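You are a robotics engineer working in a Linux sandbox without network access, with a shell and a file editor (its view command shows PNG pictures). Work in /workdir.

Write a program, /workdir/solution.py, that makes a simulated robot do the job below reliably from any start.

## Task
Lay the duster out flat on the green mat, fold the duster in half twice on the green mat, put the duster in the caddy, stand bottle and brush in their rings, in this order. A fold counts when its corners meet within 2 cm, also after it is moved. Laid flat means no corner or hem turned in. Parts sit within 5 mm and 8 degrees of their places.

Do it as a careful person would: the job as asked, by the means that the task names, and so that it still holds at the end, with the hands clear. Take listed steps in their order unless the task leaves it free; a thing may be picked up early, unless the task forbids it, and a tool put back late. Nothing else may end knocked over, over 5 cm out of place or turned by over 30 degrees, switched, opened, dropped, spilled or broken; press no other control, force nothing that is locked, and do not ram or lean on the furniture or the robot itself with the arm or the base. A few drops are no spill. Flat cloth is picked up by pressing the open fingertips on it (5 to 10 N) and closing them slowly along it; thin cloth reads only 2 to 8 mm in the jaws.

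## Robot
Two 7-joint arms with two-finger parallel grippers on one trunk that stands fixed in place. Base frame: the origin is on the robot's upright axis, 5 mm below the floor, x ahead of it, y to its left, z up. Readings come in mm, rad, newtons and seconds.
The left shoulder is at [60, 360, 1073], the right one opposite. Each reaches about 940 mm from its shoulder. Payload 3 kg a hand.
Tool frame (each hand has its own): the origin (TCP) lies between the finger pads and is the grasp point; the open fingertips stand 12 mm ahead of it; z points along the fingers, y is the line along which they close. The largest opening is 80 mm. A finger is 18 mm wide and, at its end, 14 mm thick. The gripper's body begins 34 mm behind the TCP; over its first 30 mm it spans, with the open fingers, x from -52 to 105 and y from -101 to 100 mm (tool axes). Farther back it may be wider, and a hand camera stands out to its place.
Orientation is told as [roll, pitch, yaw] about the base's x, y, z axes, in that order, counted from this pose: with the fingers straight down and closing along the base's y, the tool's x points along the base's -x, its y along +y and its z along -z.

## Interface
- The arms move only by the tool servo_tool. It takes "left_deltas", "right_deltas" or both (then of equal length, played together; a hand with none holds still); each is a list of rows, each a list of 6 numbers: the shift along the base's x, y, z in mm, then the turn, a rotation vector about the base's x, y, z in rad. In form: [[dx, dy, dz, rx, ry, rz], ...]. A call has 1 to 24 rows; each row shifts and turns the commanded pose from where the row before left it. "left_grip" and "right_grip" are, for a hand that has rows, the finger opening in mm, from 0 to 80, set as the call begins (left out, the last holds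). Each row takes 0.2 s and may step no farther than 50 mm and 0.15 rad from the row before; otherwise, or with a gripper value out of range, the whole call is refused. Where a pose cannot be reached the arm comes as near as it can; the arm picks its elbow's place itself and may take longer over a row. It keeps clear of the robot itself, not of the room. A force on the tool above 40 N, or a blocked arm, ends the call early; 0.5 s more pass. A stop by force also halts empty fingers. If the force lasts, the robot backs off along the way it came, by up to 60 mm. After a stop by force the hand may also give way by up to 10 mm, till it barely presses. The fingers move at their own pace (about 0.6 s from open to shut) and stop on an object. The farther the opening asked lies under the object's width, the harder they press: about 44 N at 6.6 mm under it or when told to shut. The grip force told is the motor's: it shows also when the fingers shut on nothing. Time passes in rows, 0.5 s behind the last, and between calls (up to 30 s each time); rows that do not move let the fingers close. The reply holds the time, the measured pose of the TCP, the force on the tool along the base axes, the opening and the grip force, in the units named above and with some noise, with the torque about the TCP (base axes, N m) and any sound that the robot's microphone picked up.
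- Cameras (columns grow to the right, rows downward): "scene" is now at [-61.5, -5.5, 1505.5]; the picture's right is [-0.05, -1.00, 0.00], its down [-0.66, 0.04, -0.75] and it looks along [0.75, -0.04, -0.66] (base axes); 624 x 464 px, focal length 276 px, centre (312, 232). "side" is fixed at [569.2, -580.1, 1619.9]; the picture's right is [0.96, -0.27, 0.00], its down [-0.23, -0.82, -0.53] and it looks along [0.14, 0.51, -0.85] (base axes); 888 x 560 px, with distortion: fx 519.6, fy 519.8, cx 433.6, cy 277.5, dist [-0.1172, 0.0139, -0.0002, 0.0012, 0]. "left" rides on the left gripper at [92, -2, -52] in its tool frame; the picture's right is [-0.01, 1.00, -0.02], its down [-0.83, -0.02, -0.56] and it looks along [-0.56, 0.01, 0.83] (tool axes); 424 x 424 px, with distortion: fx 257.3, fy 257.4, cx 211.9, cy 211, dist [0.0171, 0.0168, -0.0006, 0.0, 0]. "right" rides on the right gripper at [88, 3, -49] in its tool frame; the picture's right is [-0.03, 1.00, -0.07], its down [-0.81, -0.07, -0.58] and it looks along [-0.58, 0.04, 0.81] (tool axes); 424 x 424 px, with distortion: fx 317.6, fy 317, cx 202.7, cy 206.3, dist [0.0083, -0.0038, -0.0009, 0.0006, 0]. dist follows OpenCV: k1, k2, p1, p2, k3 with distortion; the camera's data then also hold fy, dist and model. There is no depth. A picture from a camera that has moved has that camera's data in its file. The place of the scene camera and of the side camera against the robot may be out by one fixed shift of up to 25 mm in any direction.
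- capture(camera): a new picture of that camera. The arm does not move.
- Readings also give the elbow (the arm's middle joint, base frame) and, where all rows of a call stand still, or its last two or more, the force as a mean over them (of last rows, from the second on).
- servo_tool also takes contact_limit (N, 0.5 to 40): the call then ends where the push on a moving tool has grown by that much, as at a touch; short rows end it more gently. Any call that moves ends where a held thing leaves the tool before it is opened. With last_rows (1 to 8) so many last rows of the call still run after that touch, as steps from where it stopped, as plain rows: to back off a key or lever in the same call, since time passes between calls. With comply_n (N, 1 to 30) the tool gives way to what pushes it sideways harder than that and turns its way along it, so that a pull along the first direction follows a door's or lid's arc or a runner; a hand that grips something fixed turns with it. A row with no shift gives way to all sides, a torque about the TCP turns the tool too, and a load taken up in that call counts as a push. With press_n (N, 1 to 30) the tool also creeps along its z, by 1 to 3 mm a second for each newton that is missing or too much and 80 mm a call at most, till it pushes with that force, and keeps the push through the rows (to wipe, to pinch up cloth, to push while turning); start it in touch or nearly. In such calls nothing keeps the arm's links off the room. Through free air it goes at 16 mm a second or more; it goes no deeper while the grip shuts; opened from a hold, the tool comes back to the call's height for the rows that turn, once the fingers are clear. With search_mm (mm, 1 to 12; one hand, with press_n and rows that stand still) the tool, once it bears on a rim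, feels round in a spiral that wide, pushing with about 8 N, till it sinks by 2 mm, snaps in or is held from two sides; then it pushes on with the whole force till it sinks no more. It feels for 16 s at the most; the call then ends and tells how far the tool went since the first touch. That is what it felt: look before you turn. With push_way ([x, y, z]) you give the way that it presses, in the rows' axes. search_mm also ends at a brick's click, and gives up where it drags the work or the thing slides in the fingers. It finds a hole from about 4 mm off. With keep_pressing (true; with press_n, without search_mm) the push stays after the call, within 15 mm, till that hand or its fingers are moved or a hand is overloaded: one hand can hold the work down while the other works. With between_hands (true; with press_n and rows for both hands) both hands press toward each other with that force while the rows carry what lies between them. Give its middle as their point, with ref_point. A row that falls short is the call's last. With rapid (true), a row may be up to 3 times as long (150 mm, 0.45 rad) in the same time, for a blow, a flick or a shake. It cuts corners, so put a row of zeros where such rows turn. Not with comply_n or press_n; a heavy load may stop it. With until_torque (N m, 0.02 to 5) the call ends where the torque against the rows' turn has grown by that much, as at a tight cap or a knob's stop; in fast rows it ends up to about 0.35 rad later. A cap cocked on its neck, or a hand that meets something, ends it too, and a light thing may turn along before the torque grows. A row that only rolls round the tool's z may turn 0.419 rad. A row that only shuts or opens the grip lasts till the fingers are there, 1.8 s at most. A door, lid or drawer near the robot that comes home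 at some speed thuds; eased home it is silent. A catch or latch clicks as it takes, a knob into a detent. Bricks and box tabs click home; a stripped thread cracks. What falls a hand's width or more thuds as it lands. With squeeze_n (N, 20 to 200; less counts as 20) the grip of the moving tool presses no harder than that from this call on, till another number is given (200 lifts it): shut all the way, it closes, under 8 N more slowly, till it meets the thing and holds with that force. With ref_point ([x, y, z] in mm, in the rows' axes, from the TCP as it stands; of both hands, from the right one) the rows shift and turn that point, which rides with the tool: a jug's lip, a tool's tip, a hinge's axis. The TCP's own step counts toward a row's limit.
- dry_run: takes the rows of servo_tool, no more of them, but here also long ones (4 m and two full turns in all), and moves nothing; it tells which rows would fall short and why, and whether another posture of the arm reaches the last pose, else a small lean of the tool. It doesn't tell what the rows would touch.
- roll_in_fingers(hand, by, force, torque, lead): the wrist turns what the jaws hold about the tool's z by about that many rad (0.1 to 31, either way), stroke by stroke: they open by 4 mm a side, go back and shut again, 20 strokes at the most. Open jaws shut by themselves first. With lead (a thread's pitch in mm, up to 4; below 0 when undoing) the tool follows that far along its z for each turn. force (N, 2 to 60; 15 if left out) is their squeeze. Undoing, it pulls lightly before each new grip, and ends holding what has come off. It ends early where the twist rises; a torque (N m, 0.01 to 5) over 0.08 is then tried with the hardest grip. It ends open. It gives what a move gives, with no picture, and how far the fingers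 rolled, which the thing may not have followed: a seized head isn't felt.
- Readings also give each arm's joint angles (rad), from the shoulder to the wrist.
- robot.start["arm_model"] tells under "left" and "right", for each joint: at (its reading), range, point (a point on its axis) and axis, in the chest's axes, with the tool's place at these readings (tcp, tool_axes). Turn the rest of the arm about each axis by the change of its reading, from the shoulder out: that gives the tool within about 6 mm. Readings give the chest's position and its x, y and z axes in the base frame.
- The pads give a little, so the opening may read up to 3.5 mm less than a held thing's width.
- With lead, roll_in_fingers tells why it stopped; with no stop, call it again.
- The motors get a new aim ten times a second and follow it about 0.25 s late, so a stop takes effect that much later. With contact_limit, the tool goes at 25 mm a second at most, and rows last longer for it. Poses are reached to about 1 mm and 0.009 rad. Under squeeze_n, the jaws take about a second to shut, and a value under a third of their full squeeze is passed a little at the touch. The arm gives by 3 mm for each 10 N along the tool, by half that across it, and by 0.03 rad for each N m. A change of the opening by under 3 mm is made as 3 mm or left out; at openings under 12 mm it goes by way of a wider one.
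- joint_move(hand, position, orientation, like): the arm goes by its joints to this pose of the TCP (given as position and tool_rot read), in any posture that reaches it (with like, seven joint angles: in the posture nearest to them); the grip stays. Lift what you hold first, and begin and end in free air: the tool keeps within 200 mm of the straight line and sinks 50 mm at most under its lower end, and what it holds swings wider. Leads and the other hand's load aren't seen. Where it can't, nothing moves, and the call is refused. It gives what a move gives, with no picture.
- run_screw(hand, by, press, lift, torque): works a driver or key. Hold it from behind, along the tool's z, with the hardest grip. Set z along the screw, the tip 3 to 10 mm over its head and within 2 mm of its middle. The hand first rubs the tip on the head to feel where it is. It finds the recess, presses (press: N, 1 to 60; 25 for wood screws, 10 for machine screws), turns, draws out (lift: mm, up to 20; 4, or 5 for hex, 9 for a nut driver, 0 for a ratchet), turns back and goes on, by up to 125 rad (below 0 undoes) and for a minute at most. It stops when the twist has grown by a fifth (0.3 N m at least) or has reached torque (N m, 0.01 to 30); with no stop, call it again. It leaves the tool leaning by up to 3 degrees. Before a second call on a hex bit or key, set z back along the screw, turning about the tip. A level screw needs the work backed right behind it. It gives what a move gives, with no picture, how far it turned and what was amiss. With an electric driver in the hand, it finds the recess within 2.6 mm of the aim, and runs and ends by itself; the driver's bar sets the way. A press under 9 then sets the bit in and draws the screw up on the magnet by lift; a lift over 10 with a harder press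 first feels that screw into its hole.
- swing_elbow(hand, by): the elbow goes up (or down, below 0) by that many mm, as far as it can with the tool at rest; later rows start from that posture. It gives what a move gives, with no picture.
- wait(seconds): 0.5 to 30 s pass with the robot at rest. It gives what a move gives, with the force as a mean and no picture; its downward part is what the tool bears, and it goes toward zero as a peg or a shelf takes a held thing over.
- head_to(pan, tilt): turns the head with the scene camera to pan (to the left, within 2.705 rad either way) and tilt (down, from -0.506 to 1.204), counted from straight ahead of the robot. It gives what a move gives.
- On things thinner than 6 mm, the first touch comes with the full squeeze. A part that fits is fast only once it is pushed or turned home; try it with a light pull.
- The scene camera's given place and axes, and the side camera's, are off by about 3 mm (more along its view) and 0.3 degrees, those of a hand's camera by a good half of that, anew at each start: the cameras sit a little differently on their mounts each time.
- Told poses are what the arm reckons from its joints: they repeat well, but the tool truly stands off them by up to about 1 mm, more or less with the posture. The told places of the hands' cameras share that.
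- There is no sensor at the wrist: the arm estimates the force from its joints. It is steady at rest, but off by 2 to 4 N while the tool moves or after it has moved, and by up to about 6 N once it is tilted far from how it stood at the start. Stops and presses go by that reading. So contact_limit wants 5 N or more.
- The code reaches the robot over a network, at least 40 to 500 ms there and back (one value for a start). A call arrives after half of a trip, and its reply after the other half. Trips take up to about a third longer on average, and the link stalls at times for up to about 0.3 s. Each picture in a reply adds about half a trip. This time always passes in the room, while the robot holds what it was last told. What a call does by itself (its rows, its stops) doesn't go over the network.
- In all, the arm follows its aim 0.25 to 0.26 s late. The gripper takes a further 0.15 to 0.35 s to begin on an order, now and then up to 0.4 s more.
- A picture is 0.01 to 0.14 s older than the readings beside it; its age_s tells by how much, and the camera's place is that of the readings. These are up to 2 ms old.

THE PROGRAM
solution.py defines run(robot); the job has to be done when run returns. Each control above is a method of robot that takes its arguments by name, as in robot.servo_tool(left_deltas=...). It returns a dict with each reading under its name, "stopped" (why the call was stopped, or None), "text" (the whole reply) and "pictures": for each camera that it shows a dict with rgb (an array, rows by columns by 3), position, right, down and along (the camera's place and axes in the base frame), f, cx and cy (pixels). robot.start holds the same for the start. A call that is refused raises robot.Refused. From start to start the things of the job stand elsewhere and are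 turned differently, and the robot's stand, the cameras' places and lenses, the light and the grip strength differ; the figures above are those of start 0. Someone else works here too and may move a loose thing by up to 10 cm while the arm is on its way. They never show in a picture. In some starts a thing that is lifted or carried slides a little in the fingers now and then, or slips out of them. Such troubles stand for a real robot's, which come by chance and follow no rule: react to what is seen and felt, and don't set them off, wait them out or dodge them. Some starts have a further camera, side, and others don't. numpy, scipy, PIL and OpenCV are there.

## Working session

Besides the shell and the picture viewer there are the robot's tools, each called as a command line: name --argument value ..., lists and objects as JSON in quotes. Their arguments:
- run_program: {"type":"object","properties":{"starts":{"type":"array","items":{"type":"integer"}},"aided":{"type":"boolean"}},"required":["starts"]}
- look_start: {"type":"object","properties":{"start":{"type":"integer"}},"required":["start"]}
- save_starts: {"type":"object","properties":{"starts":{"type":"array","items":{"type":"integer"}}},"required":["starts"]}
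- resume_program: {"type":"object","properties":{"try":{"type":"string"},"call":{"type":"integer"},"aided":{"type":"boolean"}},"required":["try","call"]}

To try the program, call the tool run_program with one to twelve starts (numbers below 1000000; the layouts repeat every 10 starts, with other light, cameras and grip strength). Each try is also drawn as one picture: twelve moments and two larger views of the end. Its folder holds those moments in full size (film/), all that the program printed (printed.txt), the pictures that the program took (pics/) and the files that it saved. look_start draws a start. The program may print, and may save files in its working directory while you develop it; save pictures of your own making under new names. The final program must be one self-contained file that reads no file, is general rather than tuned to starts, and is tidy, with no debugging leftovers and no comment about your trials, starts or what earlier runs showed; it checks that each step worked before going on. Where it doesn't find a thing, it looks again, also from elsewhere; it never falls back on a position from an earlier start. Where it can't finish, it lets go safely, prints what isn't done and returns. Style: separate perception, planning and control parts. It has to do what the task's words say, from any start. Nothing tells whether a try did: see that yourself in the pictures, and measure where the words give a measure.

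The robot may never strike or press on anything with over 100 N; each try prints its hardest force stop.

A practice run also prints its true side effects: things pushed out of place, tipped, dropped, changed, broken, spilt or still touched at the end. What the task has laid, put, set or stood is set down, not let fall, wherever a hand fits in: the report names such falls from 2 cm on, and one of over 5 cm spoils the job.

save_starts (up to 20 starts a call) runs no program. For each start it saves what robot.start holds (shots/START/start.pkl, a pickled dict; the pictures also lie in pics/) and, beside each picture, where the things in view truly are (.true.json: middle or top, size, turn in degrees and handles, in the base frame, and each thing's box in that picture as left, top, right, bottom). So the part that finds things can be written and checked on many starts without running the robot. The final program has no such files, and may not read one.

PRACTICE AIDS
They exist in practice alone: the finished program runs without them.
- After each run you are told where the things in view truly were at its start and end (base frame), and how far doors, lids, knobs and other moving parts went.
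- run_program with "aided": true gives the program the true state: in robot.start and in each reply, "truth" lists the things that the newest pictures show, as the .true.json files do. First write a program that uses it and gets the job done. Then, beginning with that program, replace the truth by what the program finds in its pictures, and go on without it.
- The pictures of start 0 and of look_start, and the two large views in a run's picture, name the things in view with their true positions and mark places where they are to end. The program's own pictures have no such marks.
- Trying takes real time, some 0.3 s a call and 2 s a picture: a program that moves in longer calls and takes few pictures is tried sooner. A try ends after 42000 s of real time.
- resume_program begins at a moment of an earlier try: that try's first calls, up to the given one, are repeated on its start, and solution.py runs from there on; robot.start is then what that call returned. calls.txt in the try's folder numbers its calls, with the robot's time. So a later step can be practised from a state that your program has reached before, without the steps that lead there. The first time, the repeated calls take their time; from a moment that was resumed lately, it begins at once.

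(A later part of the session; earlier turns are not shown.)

```bash
cd /workdir && ls && ls src dev && wc -l src/* && cat dev/ed.py dev/build.py
```

```text
dev
pics
runs
shots
solution.py
src
start0
tmp
dev:
base.py
build.py
cal1.py
cal2.py
cv.py
dec.py
dec1.py
dec10.py
dec11.py
dec12.py
dec13.py
dec14.py
dec2.py
dec3.py
dec4.py
dec5.py
dec6.py
dec7.py
dec8.py
dec9.py
e1.py
e10.py
e11.py
e12.py
e13.py
e2.py
e3.py
e4.py
e5.py
e6.py
e7.py
e8.py
e9.py
ed.py
ev.py
f1.py
f1opts.py
f2.py
fit.py
fp.py
fs.py
hv.py
hv2.py
hv3.py
hv4.py
kin.py
lc.py
lg.sh
lib.py
m2.py
mkset.py
mont.py
mp.py
nc.py
nc2.py
nc3.py
pat.py
reach.py
reg.py
reg1.py
reg2.py
reg3.py
reg4.py
reg5.py
rs.py
show.py
sp.py
sq.py
st.py
stv.py
t10.py
t11.py
t9.py
tail.py
test_plan.py
test_static.py
x1.py
x10.py
x11.py
x2.py
x3.py
x4.py
x5.py
x6.py
x7.py
x8.py
x9.py
z.py

src:
p1_geometry.py
p2_perception.py
p3_planning.py
p4_control.py
p5_job.py
  171 src/p1_geometry.py
  448 src/p2_perception.py
  520 src/p3_planning.py
  144 src/p4_control.py
  578 src/p5_job.py
 1861 total
import re
def sub(f,a,b,n=1):
    p='/workdir/'+({'1':'src/p1_geometry.py','2':'src/p2_perception.py','3':'src/p3_planning.py','4':'src/p4_control.py','5':'src/p5_job.py'}.get(str(f),f))
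    s=open(p).read(); assert s.count(a)>=1 and (n==0 or s.count(a)==n),(s.count(a),a); open(p,'w').write(s.replace(a,b))
def put(f,name,text,after=None):
    """replace def `name` (or insert after def `after`)"""
    p='/workdir/'+{'1':'src/p1_geometry.py','2':'src/p2_perception.py','3':'src/p3_planning.py','4':'src/p4_control.py','5':'src/p5_job.py'}[str(f)]
    L=open(p).read().rstrip().split('\n'); key=after or name
    hits=[i for i,l in enumerate(L) if re.match(rf'\s{{0,4}}(def|class) {key}\b',l)]; assert len(hits)==1,(key,hits)
    i=hits[0]; ind=len(L[i])-len(L[i].lstrip()); j=i+1
    while j<len(L) and (not L[j].strip() or len(L[j])-len(L[j].lstrip())>ind): j+=1
    k=j
    while not L[k-1].strip(): k-=1
    new=text.strip('\n').split('\n')
    if after: L[k:k]=['']*(1 if ind else 2)+new
    elif text.strip(): L[i:k]=new
    else: L[i:j]=[] if j==len(L) or len(L[j])-len(L[j].lstrip())==ind else ['']
    open(p,'w').write('\n'.join(L).rstrip()+'\n')
import sys,glob,re
src="".join(open(f).read().rstrip()+"\n\n\n" for f in sorted(glob.glob('/workdir/src/p*.py'))).rstrip()+"\n"
if sys.argv[1:]==['final']:
    src="".join(l for l in src.splitlines(True) if not l.rstrip().endswith('#D'))
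else:
    src+=open('/workdir/dev/tail.py').read()+"".join(open(f).read() for f in sys.argv[1:])
compile(src,'solution.py','exec'); open('/workdir/solution.py','w').write(src); print(len(src.splitlines()),'lines')

import ast,builtins,symtable
G={}; import os; os.chdir('/workdir/tmp'); exec(compile(src,'solution.py','exec'),G)
def walk(t):
    for y in t.get_symbols():
        if t.get_name()!='top' and y.is_global() and y.is_referenced() and y.get_name() not in G and not hasattr(builtins,y.get_name()): print('UNDEFINED',t.get_name(),y.get_name())
    for c in t.get_children(): walk(c)
walk(symtable.symtable(src,'s','exec'))
tree=ast.parse(src); attrs={}
for c in [n for n in tree.body if isinstance(n,ast.ClassDef)]:
    attrs[c.name]=set(dir(G[c.name]))|{n.attr for n in ast.walk(c) if isinstance(n,ast.Attribute) and isinstance(n.ctx,ast.Store)}
for c in tree.body:
    for n in ast.walk(c):
        if isinstance(n,ast.Attribute):
            o=ast.unparse(n.value).split('.')[-1]; k={'rig':'Rig','planner':'Planner','job':'Job','chart':'Chart','quad':'Quad','self':getattr(c,'name',None)}.get(o)
            if k in attrs and n.attr not in attrs[k] and k!='_Spy': print('NO ATTR',n.lineno,ast.unparse(n))
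```

```bash
cd /workdir && grep -n "def \|^class " src/*.py | head -200
```

```text
src/p1_geometry.py:61:class Failure(Exception):
src/p1_geometry.py:65:class Setback(Failure):
src/p1_geometry.py:73:def length(vector):
src/p1_geometry.py:77:def distance(points, others):
src/p1_geometry.py:81:def unit(vector):
src/p1_geometry.py:85:def at(point, height=0.0):
src/p1_geometry.py:89:def heading(vector):
src/p1_geometry.py:93:def towards(angle):
src/p1_geometry.py:97:def wrap(angle, period=2 * np.pi):
src/p1_geometry.py:101:def spin(points, angle):
src/p1_geometry.py:106:def turn(axis, angle):
src/p1_geometry.py:110:def upright(yaw):
src/p1_geometry.py:115:def level_jaws(yaw, dip, skew, flip):
src/p1_geometry.py:123:def shifted(pose, shift):
src/p1_geometry.py:127:def raised(pose, height):
src/p1_geometry.py:131:def box_points(xs, ys, zs):
src/p1_geometry.py:135:def resampled(line, spacing):
src/p1_geometry.py:141:def fit_line(points):
src/p1_geometry.py:147:def crossing(first, second):
src/p1_geometry.py:152:def off_line(points, line):
src/p1_geometry.py:156:def girth(part, height):
src/p1_geometry.py:161:class Frame:
src/p1_geometry.py:164:    def __init__(self, origin, yaw):
src/p1_geometry.py:167:    def from_base(self, point):
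src/p1_geometry.py:170:    def to_base(self, point):
src/p2_perception.py:5:def table_white(rgb):
src/p2_perception.py:13:def colours(rgb, white):
src/p2_perception.py:19:class View:
src/p2_perception.py:22:    def __init__(self, picture, frame, white, blockers=()):
src/p2_perception.py:31:    def pixels(self, points):
src/p2_perception.py:45:class Chart:
src/p2_perception.py:48:    def __init__(self, view, centre, half, height, cell=1.0):
src/p2_perception.py:59:    def mask(self, colour):
src/p2_perception.py:69:    def morph(self, mask, operation, radius):
src/p2_perception.py:74:    def outlines(self, mask, least_area):
src/p2_perception.py:80:    def inside(self, polygon):
src/p2_perception.py:84:    def sample(self, layer, points):
src/p2_perception.py:87:    def in_sight(self, points):
src/p2_perception.py:91:    def scale(self, height):
src/p2_perception.py:95:    def drawn(self, points, height):
src/p2_perception.py:100:def area(polygon):
src/p2_perception.py:104:def bounding_box(points):
src/p2_perception.py:111:def rectangle(place, half):
src/p2_perception.py:115:def spot_patch(view, colour, centre, half, height, least_area):
src/p2_perception.py:122:def mat_height(views, centre):
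src/p2_perception.py:124:    def mismatch(height, layer, cell):
src/p2_perception.py:137:def find_mat(views, centre, height):
src/p2_perception.py:146:def find_table_edge(view, mat_half):
src/p2_perception.py:159:def find_ring(chart, near):
src/p2_perception.py:172:def fit_caddy(view, near):
src/p2_perception.py:183:    def misfit(guess):
src/p2_perception.py:195:def find_caddy(view, near, known=None):
src/p2_perception.py:211:def moved_caddy(caddy, shift, angle):
src/p2_perception.py:217:def caddy_shadow(chart, caddy, margin):
src/p2_perception.py:223:def caddy_strayed(view, caddy):
src/p2_perception.py:230:def find_part(view, part, near, reach, caddy=None):
src/p2_perception.py:236:    def misfit(centre, points):
src/p2_perception.py:252:def part_tint(view, part, spot):
src/p2_perception.py:258:class Likeness:
src/p2_perception.py:261:    def __init__(self, view, part, tint):
src/p2_perception.py:278:    def read(self, points):
src/p2_perception.py:282:    def __call__(self, heads, axes):
src/p2_perception.py:297:def find_stance(views, part, tint, near, reach, certainty):
src/p2_perception.py:321:def stands_free(stance, caddy):
src/p2_perception.py:327:def duster_mask(chart, table):
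src/p2_perception.py:341:def find_duster(views, table, near, half, height):
src/p2_perception.py:351:def find_corner(view, table, near, side, height):
src/p2_perception.py:365:def middle(outline):
src/p2_perception.py:370:def near_hem(outline, y):
src/p2_perception.py:376:def side_hem(outline, x, side):
src/p2_perception.py:381:def find_tips(outline, arm=22):
src/p2_perception.py:392:def four_tips(outline):
src/p2_perception.py:405:def square_yaw(corners):
src/p2_perception.py:410:class Quad:
src/p2_perception.py:416:    def __init__(self, outline, yaw=0.0):
src/p2_perception.py:428:    def fit_side(self, start, end):
src/p2_perception.py:435:def lies_flat(quad, table, slack):
src/p2_perception.py:443:def overhanging_centre(quad, half):
src/p3_planning.py:43:def finger_shapes(opening):
src/p3_planning.py:51:def held_at(pose, shape):
src/p3_planning.py:55:def backed_off(pose):
src/p3_planning.py:60:def withdrawn(pose):
src/p3_planning.py:64:def carried_over(pose, start, goal):
src/p3_planning.py:70:def shifted_plan(plan, shift):
src/p3_planning.py:74:def gap(points, box):
src/p3_planning.py:79:def between(start, goal):
src/p3_planning.py:85:def drawn_along(corners, index, goals):
src/p3_planning.py:97:def shortfalls(corners, targets):
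src/p3_planning.py:103:def disorder(corners, targets):
src/p3_planning.py:108:def corner_tip(corners, index):
src/p3_planning.py:112:def best_plan(lay_out, choices, good_enough=np.inf):
src/p3_planning.py:125:class Arm:
src/p3_planning.py:130:    def __init__(self, model, chest, frame):
src/p3_planning.py:142:    def bearing(self, point):
src/p3_planning.py:145:    def leaned(self, point, wanted):
src/p3_planning.py:154:    def forward(self, angles):
src/p3_planning.py:165:    def solve(self, goal, angles, rounds):
src/p3_planning.py:182:    def trace(self, paths):
src/p3_planning.py:194:    def limbs(self, postures):
src/p3_planning.py:200:class Planner:
src/p3_planning.py:203:    def __init__(self, arms, edge):
src/p3_planning.py:207:    def note_caddy(self, caddy):
src/p3_planning.py:214:    def note_part(self, part, centre):
src/p3_planning.py:219:    def clearance(self, pose, opening):
src/p3_planning.py:224:    def rank(self, hand, options, opening):
src/p3_planning.py:236:    def choose(self, hand, options, opening=WIDE_OPEN):
src/p3_planning.py:239:    def choose_pair(self, options, opening):
src/p3_planning.py:256:    def transit(self, hand, angles, goal, posture):
src/p3_planning.py:268:    def lookout(self, hand, camera, target, half, slant=(0.0, 0.0)):
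src/p3_planning.py:286:    def watch(self, hand, camera, target, busy, slants):
src/p3_planning.py:292:    def with_things(self, **changes):
src/p3_planning.py:297:    def rest(self, hand):
src/p3_planning.py:303:    def touching(self, hand, point, yaw, splay):
src/p3_planning.py:308:    def strokes(self, hand, spots, turns, yaws, splay=0.0):
src/p3_planning.py:318:    def stroke_pair(self, spots, turns):
src/p3_planning.py:324:    def tug(self, tip, goal, inward, insets):
src/p3_planning.py:329:        def lay_out(choice):
src/p3_planning.py:338:    def spread_place(self, lane):
src/p3_planning.py:345:    def within_tug(self, points):
src/p3_planning.py:348:    def next_tug(self, corners, targets):
src/p3_planning.py:366:    def pluck(self, tip):
src/p3_planning.py:371:        def lay_out(hand):
src/p3_planning.py:377:    def shift_pack(self, start, goal):
src/p3_planning.py:383:    def shift_sheet(self, start, goal):
src/p3_planning.py:387:        def lay_out(ahead):
src/p3_planning.py:394:    def haul(self, corners, goals):
src/p3_planning.py:399:    def scoop(self, y, ply, skew, flip, onward=()):
src/p3_planning.py:406:    def folds(self, y, far_hem, ply):
src/p3_planning.py:421:    def fold_sheet(self, grips, far):
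src/p3_planning.py:423:        def lay_out(x):
src/p3_planning.py:430:    def stow(self, hand, y, bay):
src/p3_planning.py:440:    def seats(self, hand, part, ring):
src/p3_planning.py:450:    def room_for_part(self, points):
src/p3_planning.py:454:    def carry_height(self, spots, radius=36.0):
src/p3_planning.py:459:    def stand(self, hand, part, spot, ring):
src/p3_planning.py:474:    def fallen_grips(self, part, stance, height, any_lean):
src/p3_planning.py:492:    def set_aside(self, hand, part, stance, height, lying):
src/p3_planning.py:512:    def rescue(self, part, stance, tried):
src/p3_planning.py:514:        def lay_out(choice):
src/p4_control.py:8:class Rig:
src/p4_control.py:11:    def __init__(self, robot, frame):
src/p4_control.py:17:    def use_frame(self, frame):
src/p4_control.py:21:    def arms(self):
src/p4_control.py:25:    def pose(self, hand):
src/p4_control.py:29:    def angles(self, hand):
src/p4_control.py:32:    def opening(self, hand):
src/p4_control.py:35:    def holds(self, hand):
src/p4_control.py:38:    def resync(self, hands):
src/p4_control.py:41:    def look(self, camera):
src/p4_control.py:48:    def camera(self, hand):
src/p4_control.py:55:    def order(self, control, **arguments):
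src/p4_control.py:61:    def servo(self, rows, grip, **options):
src/p4_control.py:69:    def glide(self, paths, step=40.0, swing=0.14, grip=None, **options):
src/p4_control.py:87:    def arrived(self, hand, goal, tolerance=8.0):
src/p4_control.py:92:    def move(self, paths, **options):
src/p4_control.py:100:    def pause(self, hands, rows, grip=None, **options):
src/p4_control.py:105:    def rise(self, hands, height, **options):
src/p4_control.py:108:    def take_posture(self, hand, pose, posture):
src/p4_control.py:114:    def turn_head(self, pan, tilt):
src/p4_control.py:117:    def press_down(self, poses, above, force):
src/p4_control.py:133:    def lower(self, hand, goal):
src/p4_control.py:138:    def insert(self, hand, goal):
src/p5_job.py:17:class Job:
src/p5_job.py:20:    def __init__(self, robot):
src/p5_job.py:29:    def approach(self, plan, grip=WIDE_OPEN, alone=True, stage=0):
src/p5_job.py:47:    def park(self, hand):
src/p5_job.py:52:    def view(self, hand, target, half, slant=(0.0, 0.0), height=0.0):
src/p5_job.py:56:    def scan(self, name, colour, centre, half, height, least_area):
src/p5_job.py:67:    def let_go(self):
src/p5_job.py:80:    def persist(self, step, tries):
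src/p5_job.py:93:    def survey(self):
src/p5_job.py:113:    def mat_frame(self, views, near, height):
src/p5_job.py:122:    def feel_mat(self):
src/p5_job.py:133:    def settle(self, frame, edge):
src/p5_job.py:137:    def locate_caddy(self):
src/p5_job.py:149:    def around_caddy(self):
src/p5_job.py:153:    def locate_parts(self):
src/p5_job.py:167:    def see_part(self, part, ring):
src/p5_job.py:188:    def note_part(self, part, spot):
src/p5_job.py:192:    def lane(self):
src/p5_job.py:199:    def locate_duster(self):
src/p5_job.py:202:    def see_duster(self, half, height, slants=((0.0, 0.0),)):
src/p5_job.py:218:    def see_quad(self, half, ply, yaw=0.0):
src/p5_job.py:223:    def check_fold(self, ply):
src/p5_job.py:230:    def stroke(self, plans, opening, above, force, step):
src/p5_job.py:240:    def tug(self, plan):
src/p5_job.py:244:    def pluck(self, plan):
src/p5_job.py:257:    def slide_pack(self, start, goal):
src/p5_job.py:261:    def draw_out(self):
src/p5_job.py:274:    def spread(self):
src/p5_job.py:300:    def scoop(self, plans, ply):
src/p5_job.py:315:    def lay_hem(self, plans, shifts, ply):
src/p5_job.py:325:    def corner_miss(self, hand, expected, height):
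src/p5_job.py:331:    def tauten(self, plans):
src/p5_job.py:338:    def haul_to_edge(self, grips):
src/p5_job.py:359:    def fold_once(self):
src/p5_job.py:378:    def bring_to_edge(self, angle, ply):
src/p5_job.py:395:    def fold_twice(self):
src/p5_job.py:420:    def stow(self):
src/p5_job.py:440:    def follow_caddy(self, hand, poses, sighted):
```

```bash
cd /workdir && cat src/p5_job.py
```

```text
# ----------------------------------------------------------------------------------------------------------------
# The job
# ----------------------------------------------------------------------------------------------------------------

FREE_HEIGHT = 260.0
SHEET_INSET = 35.0
STRIP_INSET = 58.0
# A hem is laid aside by its lap, as the layers shift against each other in the bends that follow. It follows the far
# corner by its gains, as a corner that lies off also tells how much of the hem is in the jaws.
SHEET_LAPS, SHEET_GAINS = {"left": (-2.5, -5.5), "right": (2.0, -5.5)}, np.array([1.55, 0.75])
STRIP_LAP, STRIP_GAINS = (11.5, 4.2), np.array([2.0, 0.65])
SLANTS = ((0.0, 0.0), (0.0, 0.35), (-0.35, 0.0), (0.0, -0.35))
LOW_SLANTS, STEEP_SLANTS = (1.9, 1.6, 1.3, 1.0), (0.8, 1.1, 1.5)
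BASE_FRAME = Frame((0.0, 0.0, USUAL_TABLE_HEIGHT), 0.0)


class Job:
    """The steps of the task, each of which looks, acts and checks."""

    def __init__(self, robot):
        self.rig = Rig(robot, BASE_FRAME)
        self.planner = Planner(self.rig.arms(), 0.0)
        self.table = self.caddy = self.duster = self.quad = None
        self.resting, self.spots, self.tints = set(), {}, {}
        self.survey_slants = cycle(((0.25, -0.3), (0.1, -0.45), (0.4, -0.15)))

    # Getting about

    def approach(self, plan, grip=WIDE_OPEN, alone=True, stage=0):
        """Takes a hand to that stage of its plan."""
        rig, hand, goal, posture = self.rig, plan.hand, plan.poses[stage], plan.postures[stage]
        for other in HANDS:
            if alone and other != hand:
                self.park(other)
        self.resting.discard(hand)
        way = self.planner.transit(hand, rig.angles(hand), goal, posture)
        if rig.glide({hand: way}, step=49, swing=0.149, grip=grip):
            raise Setback(f"the {hand} hand was held up on its way")
        if not rig.arrived(hand, goal) or np.abs(rig.angles(hand) - posture).max() > 1.2:
            log("posture", hand, rig.angles(hand), posture, rig.pose(hand).point - goal.point, "other arm" in rig.reading["text"])  #D
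            aloft = raised(goal, max(0.0, FREE_HEIGHT - goal.point[2]))
            rig.rise([hand], max(0.0, FREE_HEIGHT - rig.pose(hand).point[2]))
            with suppress(Setback):
                rig.take_posture(hand, aloft, posture)
            rig.move({hand: [aloft, goal]})

    def park(self, hand):
        if hand not in self.resting:
            self.approach(self.planner.rest(hand), alone=False)
            self.resting.add(hand)

    def view(self, hand, target, half, slant=(0.0, 0.0), height=0.0):
        self.approach(self.planner.lookout(hand, self.rig.camera(hand), at(target, height), half, slant))
        return self.rig.look(hand)

    def scan(self, name, colour, centre, half, height, least_area):
        """Roughly where the head camera sees the thing of that colour."""
        for hand in HANDS:
            self.park(hand)
        for pan, tilt in ((0.0, 0.75), (0.5, 0.75), (-0.5, 0.75), (0.0, 0.45)):
            self.rig.turn_head(pan, tilt)
            spot = spot_patch(self.rig.look("scene"), colour, centre, np.array(half), height, least_area)
            if spot is not None:
                return spot
        raise Setback(f"the {name} was not found")

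    def let_go(self):
        """Sets down whatever the hands hold, opens them and lifts them clear."""
        rig = self.rig
        for hand in sorted(set(HANDS) - self.resting):
            with suppress(Setback):
                if rig.holds(hand):
                    goal = rig.pose(hand)
                    while goal.point[2] > 34 and self.planner.clearance(goal, rig.opening(hand)) > 10:
                        goal = raised(goal, -4)
                    rig.lower(hand, goal)
                rig.pause([hand], 3, grip=min(WIDE_OPEN, rig.opening(hand) + 36))
                rig.rise([hand], np.clip(200 - rig.pose(hand).point[2], 30, 90), step=12)

    def persist(self, step, tries):
        """Tries the step until it works."""
        for remaining in reversed(range(tries)):
            try:
                return step()
            except Setback as setback:
                log("SETBACK", setback)  #D
                self.let_go()
                if not remaining:
                    raise setback

    # Survey

    def survey(self):
        """Finds the mat, which gives the work frame, the table's edge and the caddy."""
        rig = self.rig
        self.settle(BASE_FRAME, 0.0)
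        near = self.scan("mat", "green", (750, 0), (400, 900), 0.0, 30000)
        views = [self.view("right", near - (20, 0), 290, (0.0, slant)) for slant in next(self.survey_slants)]
        rig.whites["right"] = views[0].white
        height = mat_height(views, near)
        frame, half = self.mat_frame(views, near, height)
        self.settle(frame, -half[0] - 30)
        frame, half = self.mat_frame(views, np.zeros(2), self.feel_mat())
        edges = [find_table_edge(View(view.picture, frame, view.white), half) for view in views]
        edges = [edge for edge in edges if edge is not None]
        if not edges or np.ptp(edges) > 14:
            raise Setback("the table's edge was not found")
        self.settle(frame, np.mean(edges))
        self.table = Table(np.mean(edges), half)
        log("table", edges, half)  #D
        self.locate_caddy()

    def mat_frame(self, views, near, height):
        """The frame in the middle of the mat, and the mat's half sizes."""
        frame = self.rig.frame
        found = find_mat([View(view.picture, frame, view.white) for view in views], near, height)
        if found is None:
            raise Setback("the mat was not found")
        mat, half = found
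        return Frame(frame.to_base(at(mat.centre, height)), frame.yaw + mat.yaw), half

    def feel_mat(self):
        """The mat's height, by a touch that is firm and long enough to tell from the noise of the force."""
        plan = self.planner.choose("right", self.planner.strokes("right", [np.array([-110, 20])], [0], [(0, 0)]))
        self.approach(plan, grip=36)
        self.rig.press_down({"right": raised(plan.poses[1], -30)}, 62, 10)
        self.rig.pause(["right"], 16, press_n=10, push_way=DOWN)
        height = self.rig.pose("right").point[2] - FINGERTIP
        log("touch", height)  #D
        self.rig.rise(["right"], 90)
        return height

    def settle(self, frame, edge):
        self.rig.use_frame(frame)
        self.planner = Planner(self.rig.arms(), edge)

    def locate_caddy(self):
        near = self.scan("caddy", "yellow", (0, 300), (210, 500), 20.0, 20000)
        for slant in SLANTS:
            view = self.view("left", near, 230, slant)
            self.rig.whites["left"] = view.white
            caddy = find_caddy(view, near, self.caddy)
            if caddy:
                log("caddy", caddy.centre, caddy.yaw)  #D
                self.caddy = caddy
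                return self.planner.note_caddy(caddy)
        raise Setback("the caddy was not found")

    def around_caddy(self):
        offsets = ((20, 190), (0, 0), (120, 330), (-80, 330), (260, 120), (0, -250), (20, 500), (260, -120))
        return list(self.caddy.centre + offsets)

    def locate_parts(self):
        """Looks all around the caddy for the parts that have not been seen yet."""
        for near in self.around_caddy():
            missing = [part for part in PARTS if part not in self.spots]
            if not missing:
                return
            with suppress(Setback):
                view = self.view("left", near, 250)
                for part in missing:
                    spot = find_part(view, part, near, 220.0, self.caddy)
                    if spot is not None:
                        self.tints[part] = part_tint(view, part, spot)
                        self.note_part(part, spot)

    def see_part(self, part, ring):
        """How the part stands or lies now. Looks where it was last, then all around the caddy."""
        self.locate_parts()
        places = [self.spots[part]] + self.around_caddy() if part in self.spots else []
        for certainty, near in product((0.33, 0.12), places):
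            for _ in range(3):
                views = []
                for slant in (0.5, 0.0, -0.5):
                    with suppress(Setback):
                        views.append(self.view("left", near, 190, (0.0, slant), 50.0))
                search = (15.0, 0.0) if length(near - ring) < 8 else (260.0, certainty)
                stance = find_stance(views, part, self.tints[part], near, *search)
                log("  TRUE part", near, true_part(part), true_tilt(part), stance and stance.foot + stance.axis * part.profile[-1][0] / 2 - true_part(part))  #D
                if stance is None:
                    break
                self.note_part(part, (stance.foot + stance.head)[:2] / 2)
                if length(self.spots[part] - near) < 70:
                    return stance
                near = self.spots[part]
        raise Failure(f"the {part.name} was not found")

    def note_part(self, part, spot):
        self.spots[part] = spot
        self.planner.note_part(part, spot)

    def lane(self):
        """The y along which the duster is folded: on the mat and clear of the caddy."""
        caddy_side = rectangle(self.caddy, CADDY_HALF)[:, 1].min()
        return min(DUSTER_SIDE / 2 + 16 - self.table.mat_half[1], caddy_side - DUSTER_SIDE / 2 - 25)

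    # The duster

    def locate_duster(self):
        self.duster = self.scan("duster", "red", (0, -50), (200, 430), 15.0, 6000)

    def see_duster(self, half, height, slants=((0.0, 0.0),)):
        """The duster's outline, from a look that is aimed at its middle."""
        for extra in SLANTS:
            aim = self.duster
            views = [self.view("right", aim, half, np.add(slant, extra)) for slant in slants]
            outline = find_duster(views, self.table, aim, half + 60.0, height)
            if caddy_strayed(views[0], self.caddy):
                self.locate_caddy()
            if outline is None:
                self.locate_duster()
                continue
            self.duster = middle(outline)
            if length(self.duster - aim) < 75:
                return outline
        raise Setback("the duster was not found")

    def see_quad(self, half, ply, yaw=0.0):
        self.quad = Quad(self.see_duster(half, ply.height), yaw)
        quad = self.quad; log("quad", quad.centre, round(quad.yaw, 2), quad.sides.round(), quad.bluntness.round(), round(quad.raggedness), round(area(quad.outline) / DUSTER_SIDE ** 2, 2))  #D
        return self.quad

    def check_fold(self, ply):
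        """Makes sure that the cloth on the mat has about the size that it should have."""
        self.duster = np.array([-90.0, self.lane()])
        sides = self.see_quad(ply.half.max() + 45, ply).sides
        if np.abs(sides.reshape(2, 2).mean(axis=0) - 2 * ply.half).max() > 30:
            raise Failure("the fold came out crooked")

    def stroke(self, plans, opening, above, force, step):
        rig = self.rig
        for plan in plans:
            self.approach(plan, grip=opening, alone=plan is plans[0])
        rig.press_down({plan.hand: plan.poses[1] for plan in plans}, above, force)
        paths = {plan.hand: [raised(pose, rig.pose(plan.hand).point[2] - plan.poses[1].point[2])
                             for pose in plan.poses[2:]] for plan in plans}
        rig.glide(paths, step=step, swing=0.1, press_n=force, push_way=DOWN)
        rig.rise(paths, 80)

    def tug(self, plan):
        log("tug", plan.hand, plan.poses[1].point[:2].round(), plan.poses[-1].point[:2].round(), round(np.arccos(-plan.poses[-1].axes[2, 2]), 1))  #D
        self.stroke([plan], 0.0, 14, 7, 12)

    def pluck(self, plan):
        """Lifts the cloth close to a corner, so that a tuck under it falls open."""
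        rig, hand = self.rig, plan.hand
        self.approach(plan, grip=56)
        rig.press_down({hand: plan.poses[1]}, 14, 7)
        rig.pause([hand], 6, grip=0, press_n=7, push_way=DOWN)
        log("pluck", plan.poses[1].point, rig.opening(hand), plan.poses[1].axes[2])  #D
        rig.glide({hand: [raised(plan.poses[1], 95)]}, step=12)
        log("up", rig.opening(hand)); tell("up")  #D
        rig.glide({hand: [raised(plan.poses[2], 16)]}, step=12)
        rig.pause([hand], 2, grip=40)
        rig.rise([hand], 70)

    def slide_pack(self, start, goal):
        self.stroke([self.planner.shift_pack(start, goal)], WIDE_OPEN, 30, 5, 8)
        self.duster = goal.centre

    def draw_out(self):
        """Draws the heap on to the mat by the corner that sticks out towards it."""
        self.locate_duster()
        tips = find_tips(self.see_duster(170, LAYER, ((0.0, 0.0), (0.0, 0.9))))
        if not tips:
            raise Setback("no corner of the duster shows")
        tip = max(tips, key=lambda tip: tip.point[1] - 0.2 * tip.point[0] - 30 * tip.angle)
        tip = tip._replace(inward=unit(tip.inward + 0.6 * unit(self.duster - tip.point)))
        tip = hook_tip(self, tip)  #D
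        goal = np.array([100.0, self.lane() + DUSTER_SIDE / 2 + 15])
        self.tug(self.planner.tug(tip, goal, unit((-0.6, -1)), [TIP_INSET]))
        self.duster = np.array([30.0, self.lane() - 30])

    def spread(self):
        """Tugs at the corners until the duster lies flat, and slides it on to the mat."""
        leeway, tugs = -3.0, 0
        for count in range(36):
            quad = self.see_quad(250, SHEET)
            if lies_flat(quad, self.table, min(0.03 + 0.002 * count, 0.07)):
                if (np.abs(quad.corners) - self.table.mat_half).max() < leeway:
                    rec("flat", corners=quad.corners)  #D
                    return
                leeway, tugs = leeway + 4, 0
                with suppress(Setback):
                    pair = self.planner.shift_sheet(quad, Place(np.array([-6.0, self.lane()]), 0.0))
                    log("tug sheet")  #D
                    self.stroke(pair.plans, 0.0, 10, 6, 8)
                    continue
            corners = four_tips(quad.outline)
            corners = np.where(length(corners - quad.corners)[:, None] < 20, quad.corners, corners)
            targets = rectangle(self.planner.spread_place(self.lane()), DUSTER_SIDE / 2)
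            tugs += 1
            if tugs % 7:
                self.tug(self.planner.next_tug(corners, targets))
            else:
                missing = shortfalls(corners, targets).sum(axis=1) + 2 * quad.bluntness
                self.pluck(self.planner.pluck(corner_tip(corners, missing.argmax())))
        raise Setback("the duster does not come flat")

    def scoop(self, plans, ply):
        """Takes the overhanging hem into the jaws."""
        rig, hands = self.rig, [plan.hand for plan in plans]
        for plan in plans:
            self.approach(plan, alone=plan is plans[0])
        rig.move({plan.hand: plan.poses[1:SCOOP_POSES - 1] for plan in plans}, step=20)
        rig.move({plan.hand: [plan.poses[SCOOP_POSES - 1]] for plan in plans}, step=10)
< truncated lines 307-310 >
...(rig.opening, hands)) < ply.thickness:
            rig.pause(hands, 3, grip=WIDE_OPEN)
            rig.move({plan.hand: plan.poses[SCOOP_POSES - 2::-1] for plan in plans}, step=12)
            raise Setback("the jaws missed the hem")

    def lay_hem(self, plans, shifts, ply):
        """Takes the hem along the rest of its arc, shifted, and lets it go."""
        rig, hands = self.rig, [plan.hand for plan in plans]
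        paths = {plan.hand: shifted_plan(plan, at(shift)).poses[-2:] for plan, shift in zip(plans, shifts)}
        rig.move(paths, step=12)
        log("release", np.round(shifts).tolist(), [(rig.opening(p.hand), rig.pose(p.hand).point - p.poses[-1].point) for p in plans])  #D
        peek(self, hands); rec(f"release{ply.height / LAYER:.0f}", hands=hands)  #D
        rig.pause(hands, 2, grip=ply.release)
        rig.rise(hands, 70, step=12)

    def corner_miss(self, hand, expected, height):
        """How far from the expected place the hand's camera sees the far corner on its side. Zero if it is hidden."""
        corner = find_corner(self.rig.look(hand), self.table, expected, SIDE[hand], height)
        log("corner", hand, expected, corner); _G.setdefault("seen", {})[hand] = corner  #D
        return corner - expected

    def tauten(self, plans):
        """Draws the held hem taut, and returns the plans with the hands that far apart."""
        rig, outward = self.rig, {hand: SIDE[hand] * LEFT for hand in HANDS}
        rig.glide({hand: [shifted(rig.aims[hand], 14 * outward[hand])] for hand in HANDS}, step=1.5, contact_limit=5)
        gain = np.mean([(rig.aims[plan.hand].point - plan.poses[0].point) @ outward[plan.hand] for plan in plans])
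        return [shifted_plan(plan, (gain - 2.5) * outward[plan.hand]) for plan in plans]

    def haul_to_edge(self, grips):
        """Draws the flat duster's near hem over the table's edge, far enough at each hand's y.

        Returns how far to the left of the hands the hem then lies.
        """
        edge = self.table.edge
        goals = np.array([(edge - SHEET.overhang, grips[hand] + SIDE[hand] * SHEET_INSET) for hand in HANDS])
        quad = self.see_quad(250, SHEET)
        corners = np.array([(min(x + 1, near_hem(quad.outline, y - 20 * SIDE[hand])), y)
                            for hand, (x, y) in zip(HANDS, quad.corners[[0, 3]])])
        for _ in range(3):
            self.stroke(self.planner.haul(corners, goals).plans, 0.0, 10, 6, 12)
            self.duster = np.array([edge + 75, goals[:, 1].mean()])
            outline = self.see_duster(220, SHEET.height)
            corners = np.array([(near_hem(outline, grips[hand]), side_hem(outline, edge + 5, SIDE[hand]))
                                for hand in HANDS])
            log("hems", corners[:, 0] - edge, (corners - goals)[:, 1]); _G["hems"] = corners[::-1, 0] - edge  #D
            if np.abs(corners - goals).max() < 12:
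                break
        return (corners - goals)[:, 1].mean().clip(-12, 12)

    def fold_once(self):
        """Both hands take the near hem over to the far one."""
        lane = self.lane()
        grips = {hand: lane + SIDE[hand] * (DUSTER_SIDE / 2 - SHEET_INSET) for hand in HANDS}
        plans = self.planner.fold_sheet(grips, DUSTER_SIDE / 2 + 8 - self.table.mat_half[0]).plans
        offset = self.haul_to_edge(grips)
        plans, lane = [shifted_plan(plan, offset * LEFT) for plan in plans], lane + offset
        self.scoop(plans, SHEET)
        plans = self.tauten(plans)
        self.rig.move({plan.hand: plan.poses[SCOOP_POSES:-2] for plan in plans}, step=18)
        far = plans[0].poses[-3].point[0] - SHEET.path[-3][0]
        misses = np.array([self.corner_miss(plan.hand, np.array([far, lane + SIDE[plan.hand] * DUSTER_SIDE / 2]), LAYER)
                           for plan in plans])
        rec("miss1", misses=misses.copy(), hems=_G["hems"], seen=dict(_G["seen"]))  #D
        misses[:, 1] = misses[:, 1].mean()
        self.lay_hem(plans, SHEET_GAINS * misses + [SHEET_LAPS[plan.hand] for plan in plans], SHEET)
        self.check_fold(STRIP)
        rec("fold1", corners=self.quad.corners)  #D

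    def bring_to_edge(self, angle, ply):
        """Turns the folded cloth to that angle and slides it over the edge. Returns it as it then lies."""
        quad = self.see_quad(length(ply.half) + 30, ply, self.quad.yaw)
        centre, reach = quad.centre, np.abs(towards(angle)) @ ply.half
        goal = np.array([self.table.edge - ply.overhang + reach, self.lane()])
        for _ in range(4):
            self.slide_pack(Place(centre, quad.yaw), Place(goal, angle + 0.05 * (angle - quad.yaw)))
            quad = self.see_quad(reach + 55, ply, angle)
            centre = overhanging_centre(quad, ply.half)
            log("at edge", centre - goal, round(quad.yaw - angle, 3), quad.corners.round().tolist())  #D
            if abs(centre[0] - goal[0]) < 5 and abs(quad.yaw - angle) < 0.05:
                break
        rec(f"edge{ply.height / LAYER:.0f}", err=centre - goal, yaw=quad.yaw - angle, corners=quad.corners)  #D
        if abs(centre[0] - goal[0]) > 14:
            raise Setback("the folded duster does not slide to the table's edge")
        return quad

    def fold_twice(self):
        """The right hand takes the near end of the strip over to the far one, which the left hand watches.

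        A low look tells the x of the far corner best, and a steep one its y.
        """
        self.locate_parts()
        quad = self.bring_to_edge(np.pi / 2, STRIP)
        y = side_hem(quad.outline, self.table.edge + 18, SIDE["left"]) - STRIP_INSET
        drift = 0.5 * (y - quad.centre[1])
        far = np.array([DUSTER_SIDE / 2 + 7 - self.table.mat_half[0], y + drift])
        plan = self.planner.choose("right", self.planner.folds(y, far, STRIP), STRIP.release)
        expected = far + (0, STRIP_INSET)
        low, steep = (self.planner.watch("left", self.rig.camera("left"), expected, plan, slants)
                      for slants in (LOW_SLANTS, STEEP_SLANTS))
        self.scoop([plan], STRIP)
        self.rig.move({plan.hand: plan.poses[SCOOP_POSES:-2]}, step=18)
        self.approach(steep, alone=False)
        miss = self.corner_miss("left", expected, STRIP.height)
        self.approach(low, alone=False)
        miss[0] = self.corner_miss("left", expected, LAYER)[0]
        rec("miss2", misses=[miss.copy()], seen=dict(left=expected + miss), expected=expected)  #D
        self.lay_hem([plan], [STRIP_GAINS * miss + STRIP_LAP], STRIP)
        self.check_fold(STACK)
        rec("fold2", corners=self.quad.corners)  #D

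    def stow(self):
        """Carries the stack by its loose corners and lays it in the caddy's bay."""
        rig = self.rig
        y = self.bring_to_edge(0.75 * np.pi, STACK).corners[1, 1]
        self.locate_caddy()
        self.park("left")
        sighted = fit_caddy(rig.look("scene"), self.caddy.centre)
        self.locate_parts()
        bay = Place(self.caddy.bay, wrap(self.caddy.yaw, np.pi / 2))
        plan = best_plan(lambda hand: self.planner.stow(hand, y, bay), HANDS)
        hand, over = plan.hand, SCOOP_POSES + len(HOIST)
        log("stow", hand, plan.score, y, bay)  #D
        self.scoop([plan], STACK)
        rig.move({hand: plan.poses[SCOOP_POSES:over + 1]}, step=20, swing=0.1)
        rig.move({hand: self.follow_caddy(hand, plan.poses[over:], sighted)}, step=11)
        peek(self, [hand]); rec("release4", hands=[hand])  #D
        rig.pause([hand], 3, grip=STACK.release)
        rig.rise([hand], 80, step=12)
        self.check_bay()

    def follow_caddy(self, hand, poses, sighted):
        """The poses, moved along with the caddy if the head camera no longer sees it where it was sighted."""
        known = self.caddy
        now = fit_caddy(self.rig.look("scene"), known.centre)
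        log("head sees", sighted and now and (now.centre - sighted.centre, round(now.yaw - sighted.yaw, 2)))  #D
        if not (sighted and now) or length(now.centre - sighted.centre) < 12:
            return poses
        self.caddy = moved_caddy(known, now.centre - sighted.centre, wrap(now.yaw - sighted.yaw, np.pi))
        self.planner.note_caddy(self.caddy)
        poses = [carried_over(pose, known, self.caddy) for pose in poses]
        return self.planner.choose(hand, [(0, poses)], STACK.release).poses

    def check_bay(self):
        bay, yaw = self.caddy.bay, self.caddy.yaw
        for slant in SLANTS:
            view = self.view("left", bay, 170, slant)
            outline = find_duster([view], self.table, bay, 170.0, STACK.height + CADDY_FLOOR)
            if outline is not None: quad = Quad(outline, wrap(yaw, np.pi / 2)); log("in bay", spin(quad.centre - bay, -yaw), np.abs(spin(outline - bay, -yaw)).max(), quad.sides.round(), true_bay()); rec("bay", off=true_bay(), yaw=wrap(quad.yaw - yaw, np.pi / 2))  #D
            if outline is not None and np.abs(spin(middle(outline) - bay, -yaw)).max() < 32:
                return
        raise Failure("the duster does not lie in the bay")

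    # Bottle and brush

    def grip_part(self, hand, part, width):
        self.rig.pause([hand], 2, grip=0)
        log("gripped", self.rig.opening(hand))  #D
        if abs(self.rig.opening(hand) - width) > 8:
            raise Setback(f"the fingers missed the {part.name}")

    def carry_part(self, hand, part, poses):
        """Takes the part along the poses, and keeps in mind where it was last held."""
        try:
            self.rig.move({hand: poses}, step=20, swing=0.1)
        finally:
            self.note_part(part, self.rig.pose(hand).point[:2])
        if self.rig.opening(hand) < 15:
            raise Setback(f"the {part.name} slipped out of the fingers")

    def leave_part(self, hand, clear):
        self.rig.pause([hand], 2, grip=min(WIDE_OPEN, self.rig.opening(hand) + 32))
        self.rig.move({hand: [clear]}, step=15)

    def set_aside(self, part, stance, tried):
        """Picks the part up from where it has fallen and sets it down on a free spot."""
        plan, height, _ = self.planner.with_things(**{part.name: []}).rescue(part, stance, tried)
        rig, hand, width = self.rig, plan.hand, girth(part, height)
        log("aside", hand, height, plan.score, plan.poses[1].axes[:, 2], plan.poses[-2].axes[2], plan.poses[-2].point)  #D
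        tried.append(height)
        self.approach(plan, grip=width + FALLEN_PLAY)
        rig.glide({hand: [plan.poses[1]]}, step=4, contact_limit=9)
        log("short by", rig.pose(hand).point - plan.poses[1].point)  #D
        self.grip_part(hand, part, width)
        self.carry_part(hand, part, plan.poses[2:-2])
        rig.look(hand); log("held", true_part(part) - plan.poses[-3].point, true_tilt(part))  #D
        rig.lower(hand, raised(plan.poses[-2], -8))
        self.leave_part(hand, plan.poses[-1])
        tried.clear()

    def sight_ring(self, plan, ring):
        """How far from its known place the hand sees the ring, from where the plan ends."""
        self.approach(plan, stage=-1)
        seen, clarity = find_ring(Chart(self.rig.look(plan.hand), ring, 60.0, RING_HEIGHT, cell=0.5), ring)
        log("ring", ring - true_ring(ring), seen.centre - true_ring(ring), seen.radius, round(clarity, 2))  #D
        if clarity < 0.18:
            raise Setback("the ring is not where it was seen")
        return at(seen.centre - ring)

    def sight_part(self, plan, part):
        """How far from its known place the hand sees the standing part, from where the plan begins."""
        self.approach(plan)
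        spot = find_part(self.rig.look(plan.hand), part, self.spots[part], 14.0)
        log("sighted", self.spots[part] - true_part(part)[:2], spot is not None and spot - true_part(part)[:2])  #D
        if spot is None or length(spot - self.spots[part]) > 14:
            raise Setback(f"the {part.name} is not where it was seen")
        return at(spot - self.spots[part])

    def put_in_ring(self, part, ring):
        """Carries the standing part to its ring and stands it there, or else puts it back."""
        rig, planner = self.rig, self.planner.with_things(**{part.name: []})
        plan = best_plan(lambda hand: planner.stand(hand, part, self.spots[part], ring), HANDS, 2.2)
        log("stand", part.name, plan.hand, round(plan.score, 2), plan.poses[-1].axes[:, 2], plan.poses[4].point - at(ring, part.head))  #D
        hand, ring_miss, part_miss = plan.hand, self.sight_ring(plan, ring), self.sight_part(plan, part)
        ring_miss = ring_miss + hook_offset()  #D
        before, grip, *way = (shifted(pose, part_miss) for pose in plan.poses[:3])
        *onward, seat, clear = (shifted(pose, ring_miss) for pose in plan.poses[3:])
        rig.move({hand: [before, grip]}, step=15, grip=PART_OPENING)
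        self.grip_part(hand, part, girth(part, part.head))
        self.carry_part(hand, part, way + onward)
        if rig.insert(hand, seat) or not rig.holds(hand):
            log("seated", rig.pose(hand).point - seat.point, rig.opening(hand))  #D
            return self.leave_part(hand, clear)
        self.carry_part(hand, part, (way + onward)[::-1])
        rig.lower(hand, grip)
        self.leave_part(hand, before)
        raise Setback(f"the {part.name} did not go into its ring")

    def stand_part(self, part):
        """Looks at the part and does what is needed next, until it is seen standing in its ring."""
        tried = []
        for count in range(20):
            self.locate_caddy()
            ring = self.caddy.rings[PARTS.index(part)].centre
            stance = self.see_part(part, ring)
            if length(stance.head - at(ring, CADDY_FLOOR + part.head)) < 15:
                return self.note_part(part, ring)
            try:
                if stands_free(stance, self.caddy) and count % 4 < 3:
                    self.put_in_ring(part, ring)
                else:
                    self.set_aside(part, stance, tried)
            except Setback:
                log("SETBACK", traceback.format_exc().splitlines()[-1][20:90])  #D
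                self.let_go()
        raise Failure(f"the {part.name} could not be got into its ring")


def run(robot):
    job = Job(robot)
    tasks = [
        ("lay the duster out flat", [job.survey, job.draw_out, job.spread], 3),
        ("fold it twice", [job.fold_once, job.fold_twice], 3),
        ("put it in the caddy", [job.stow], 3),
    ] + [(f"stand the {part.name} in its ring", [partial(job.stand_part, part)], 3) for part in PARTS]
    try:
        while tasks:
            _, steps, tries = tasks[0]
            for step in steps:
                job.persist(step, tries)
            tasks.pop(0)
            if hook_task(job, len(tasks)): return  #D
    except Failure as failure:
        print(f"Not done, as {failure}: {', '.join(name for name, _, _ in tasks)}.")
        log("FAILURE", failure)  #D
    finally:
        job.let_go()
        for hand in HANDS:
            with suppress(Setback):
                job.park(hand)
```

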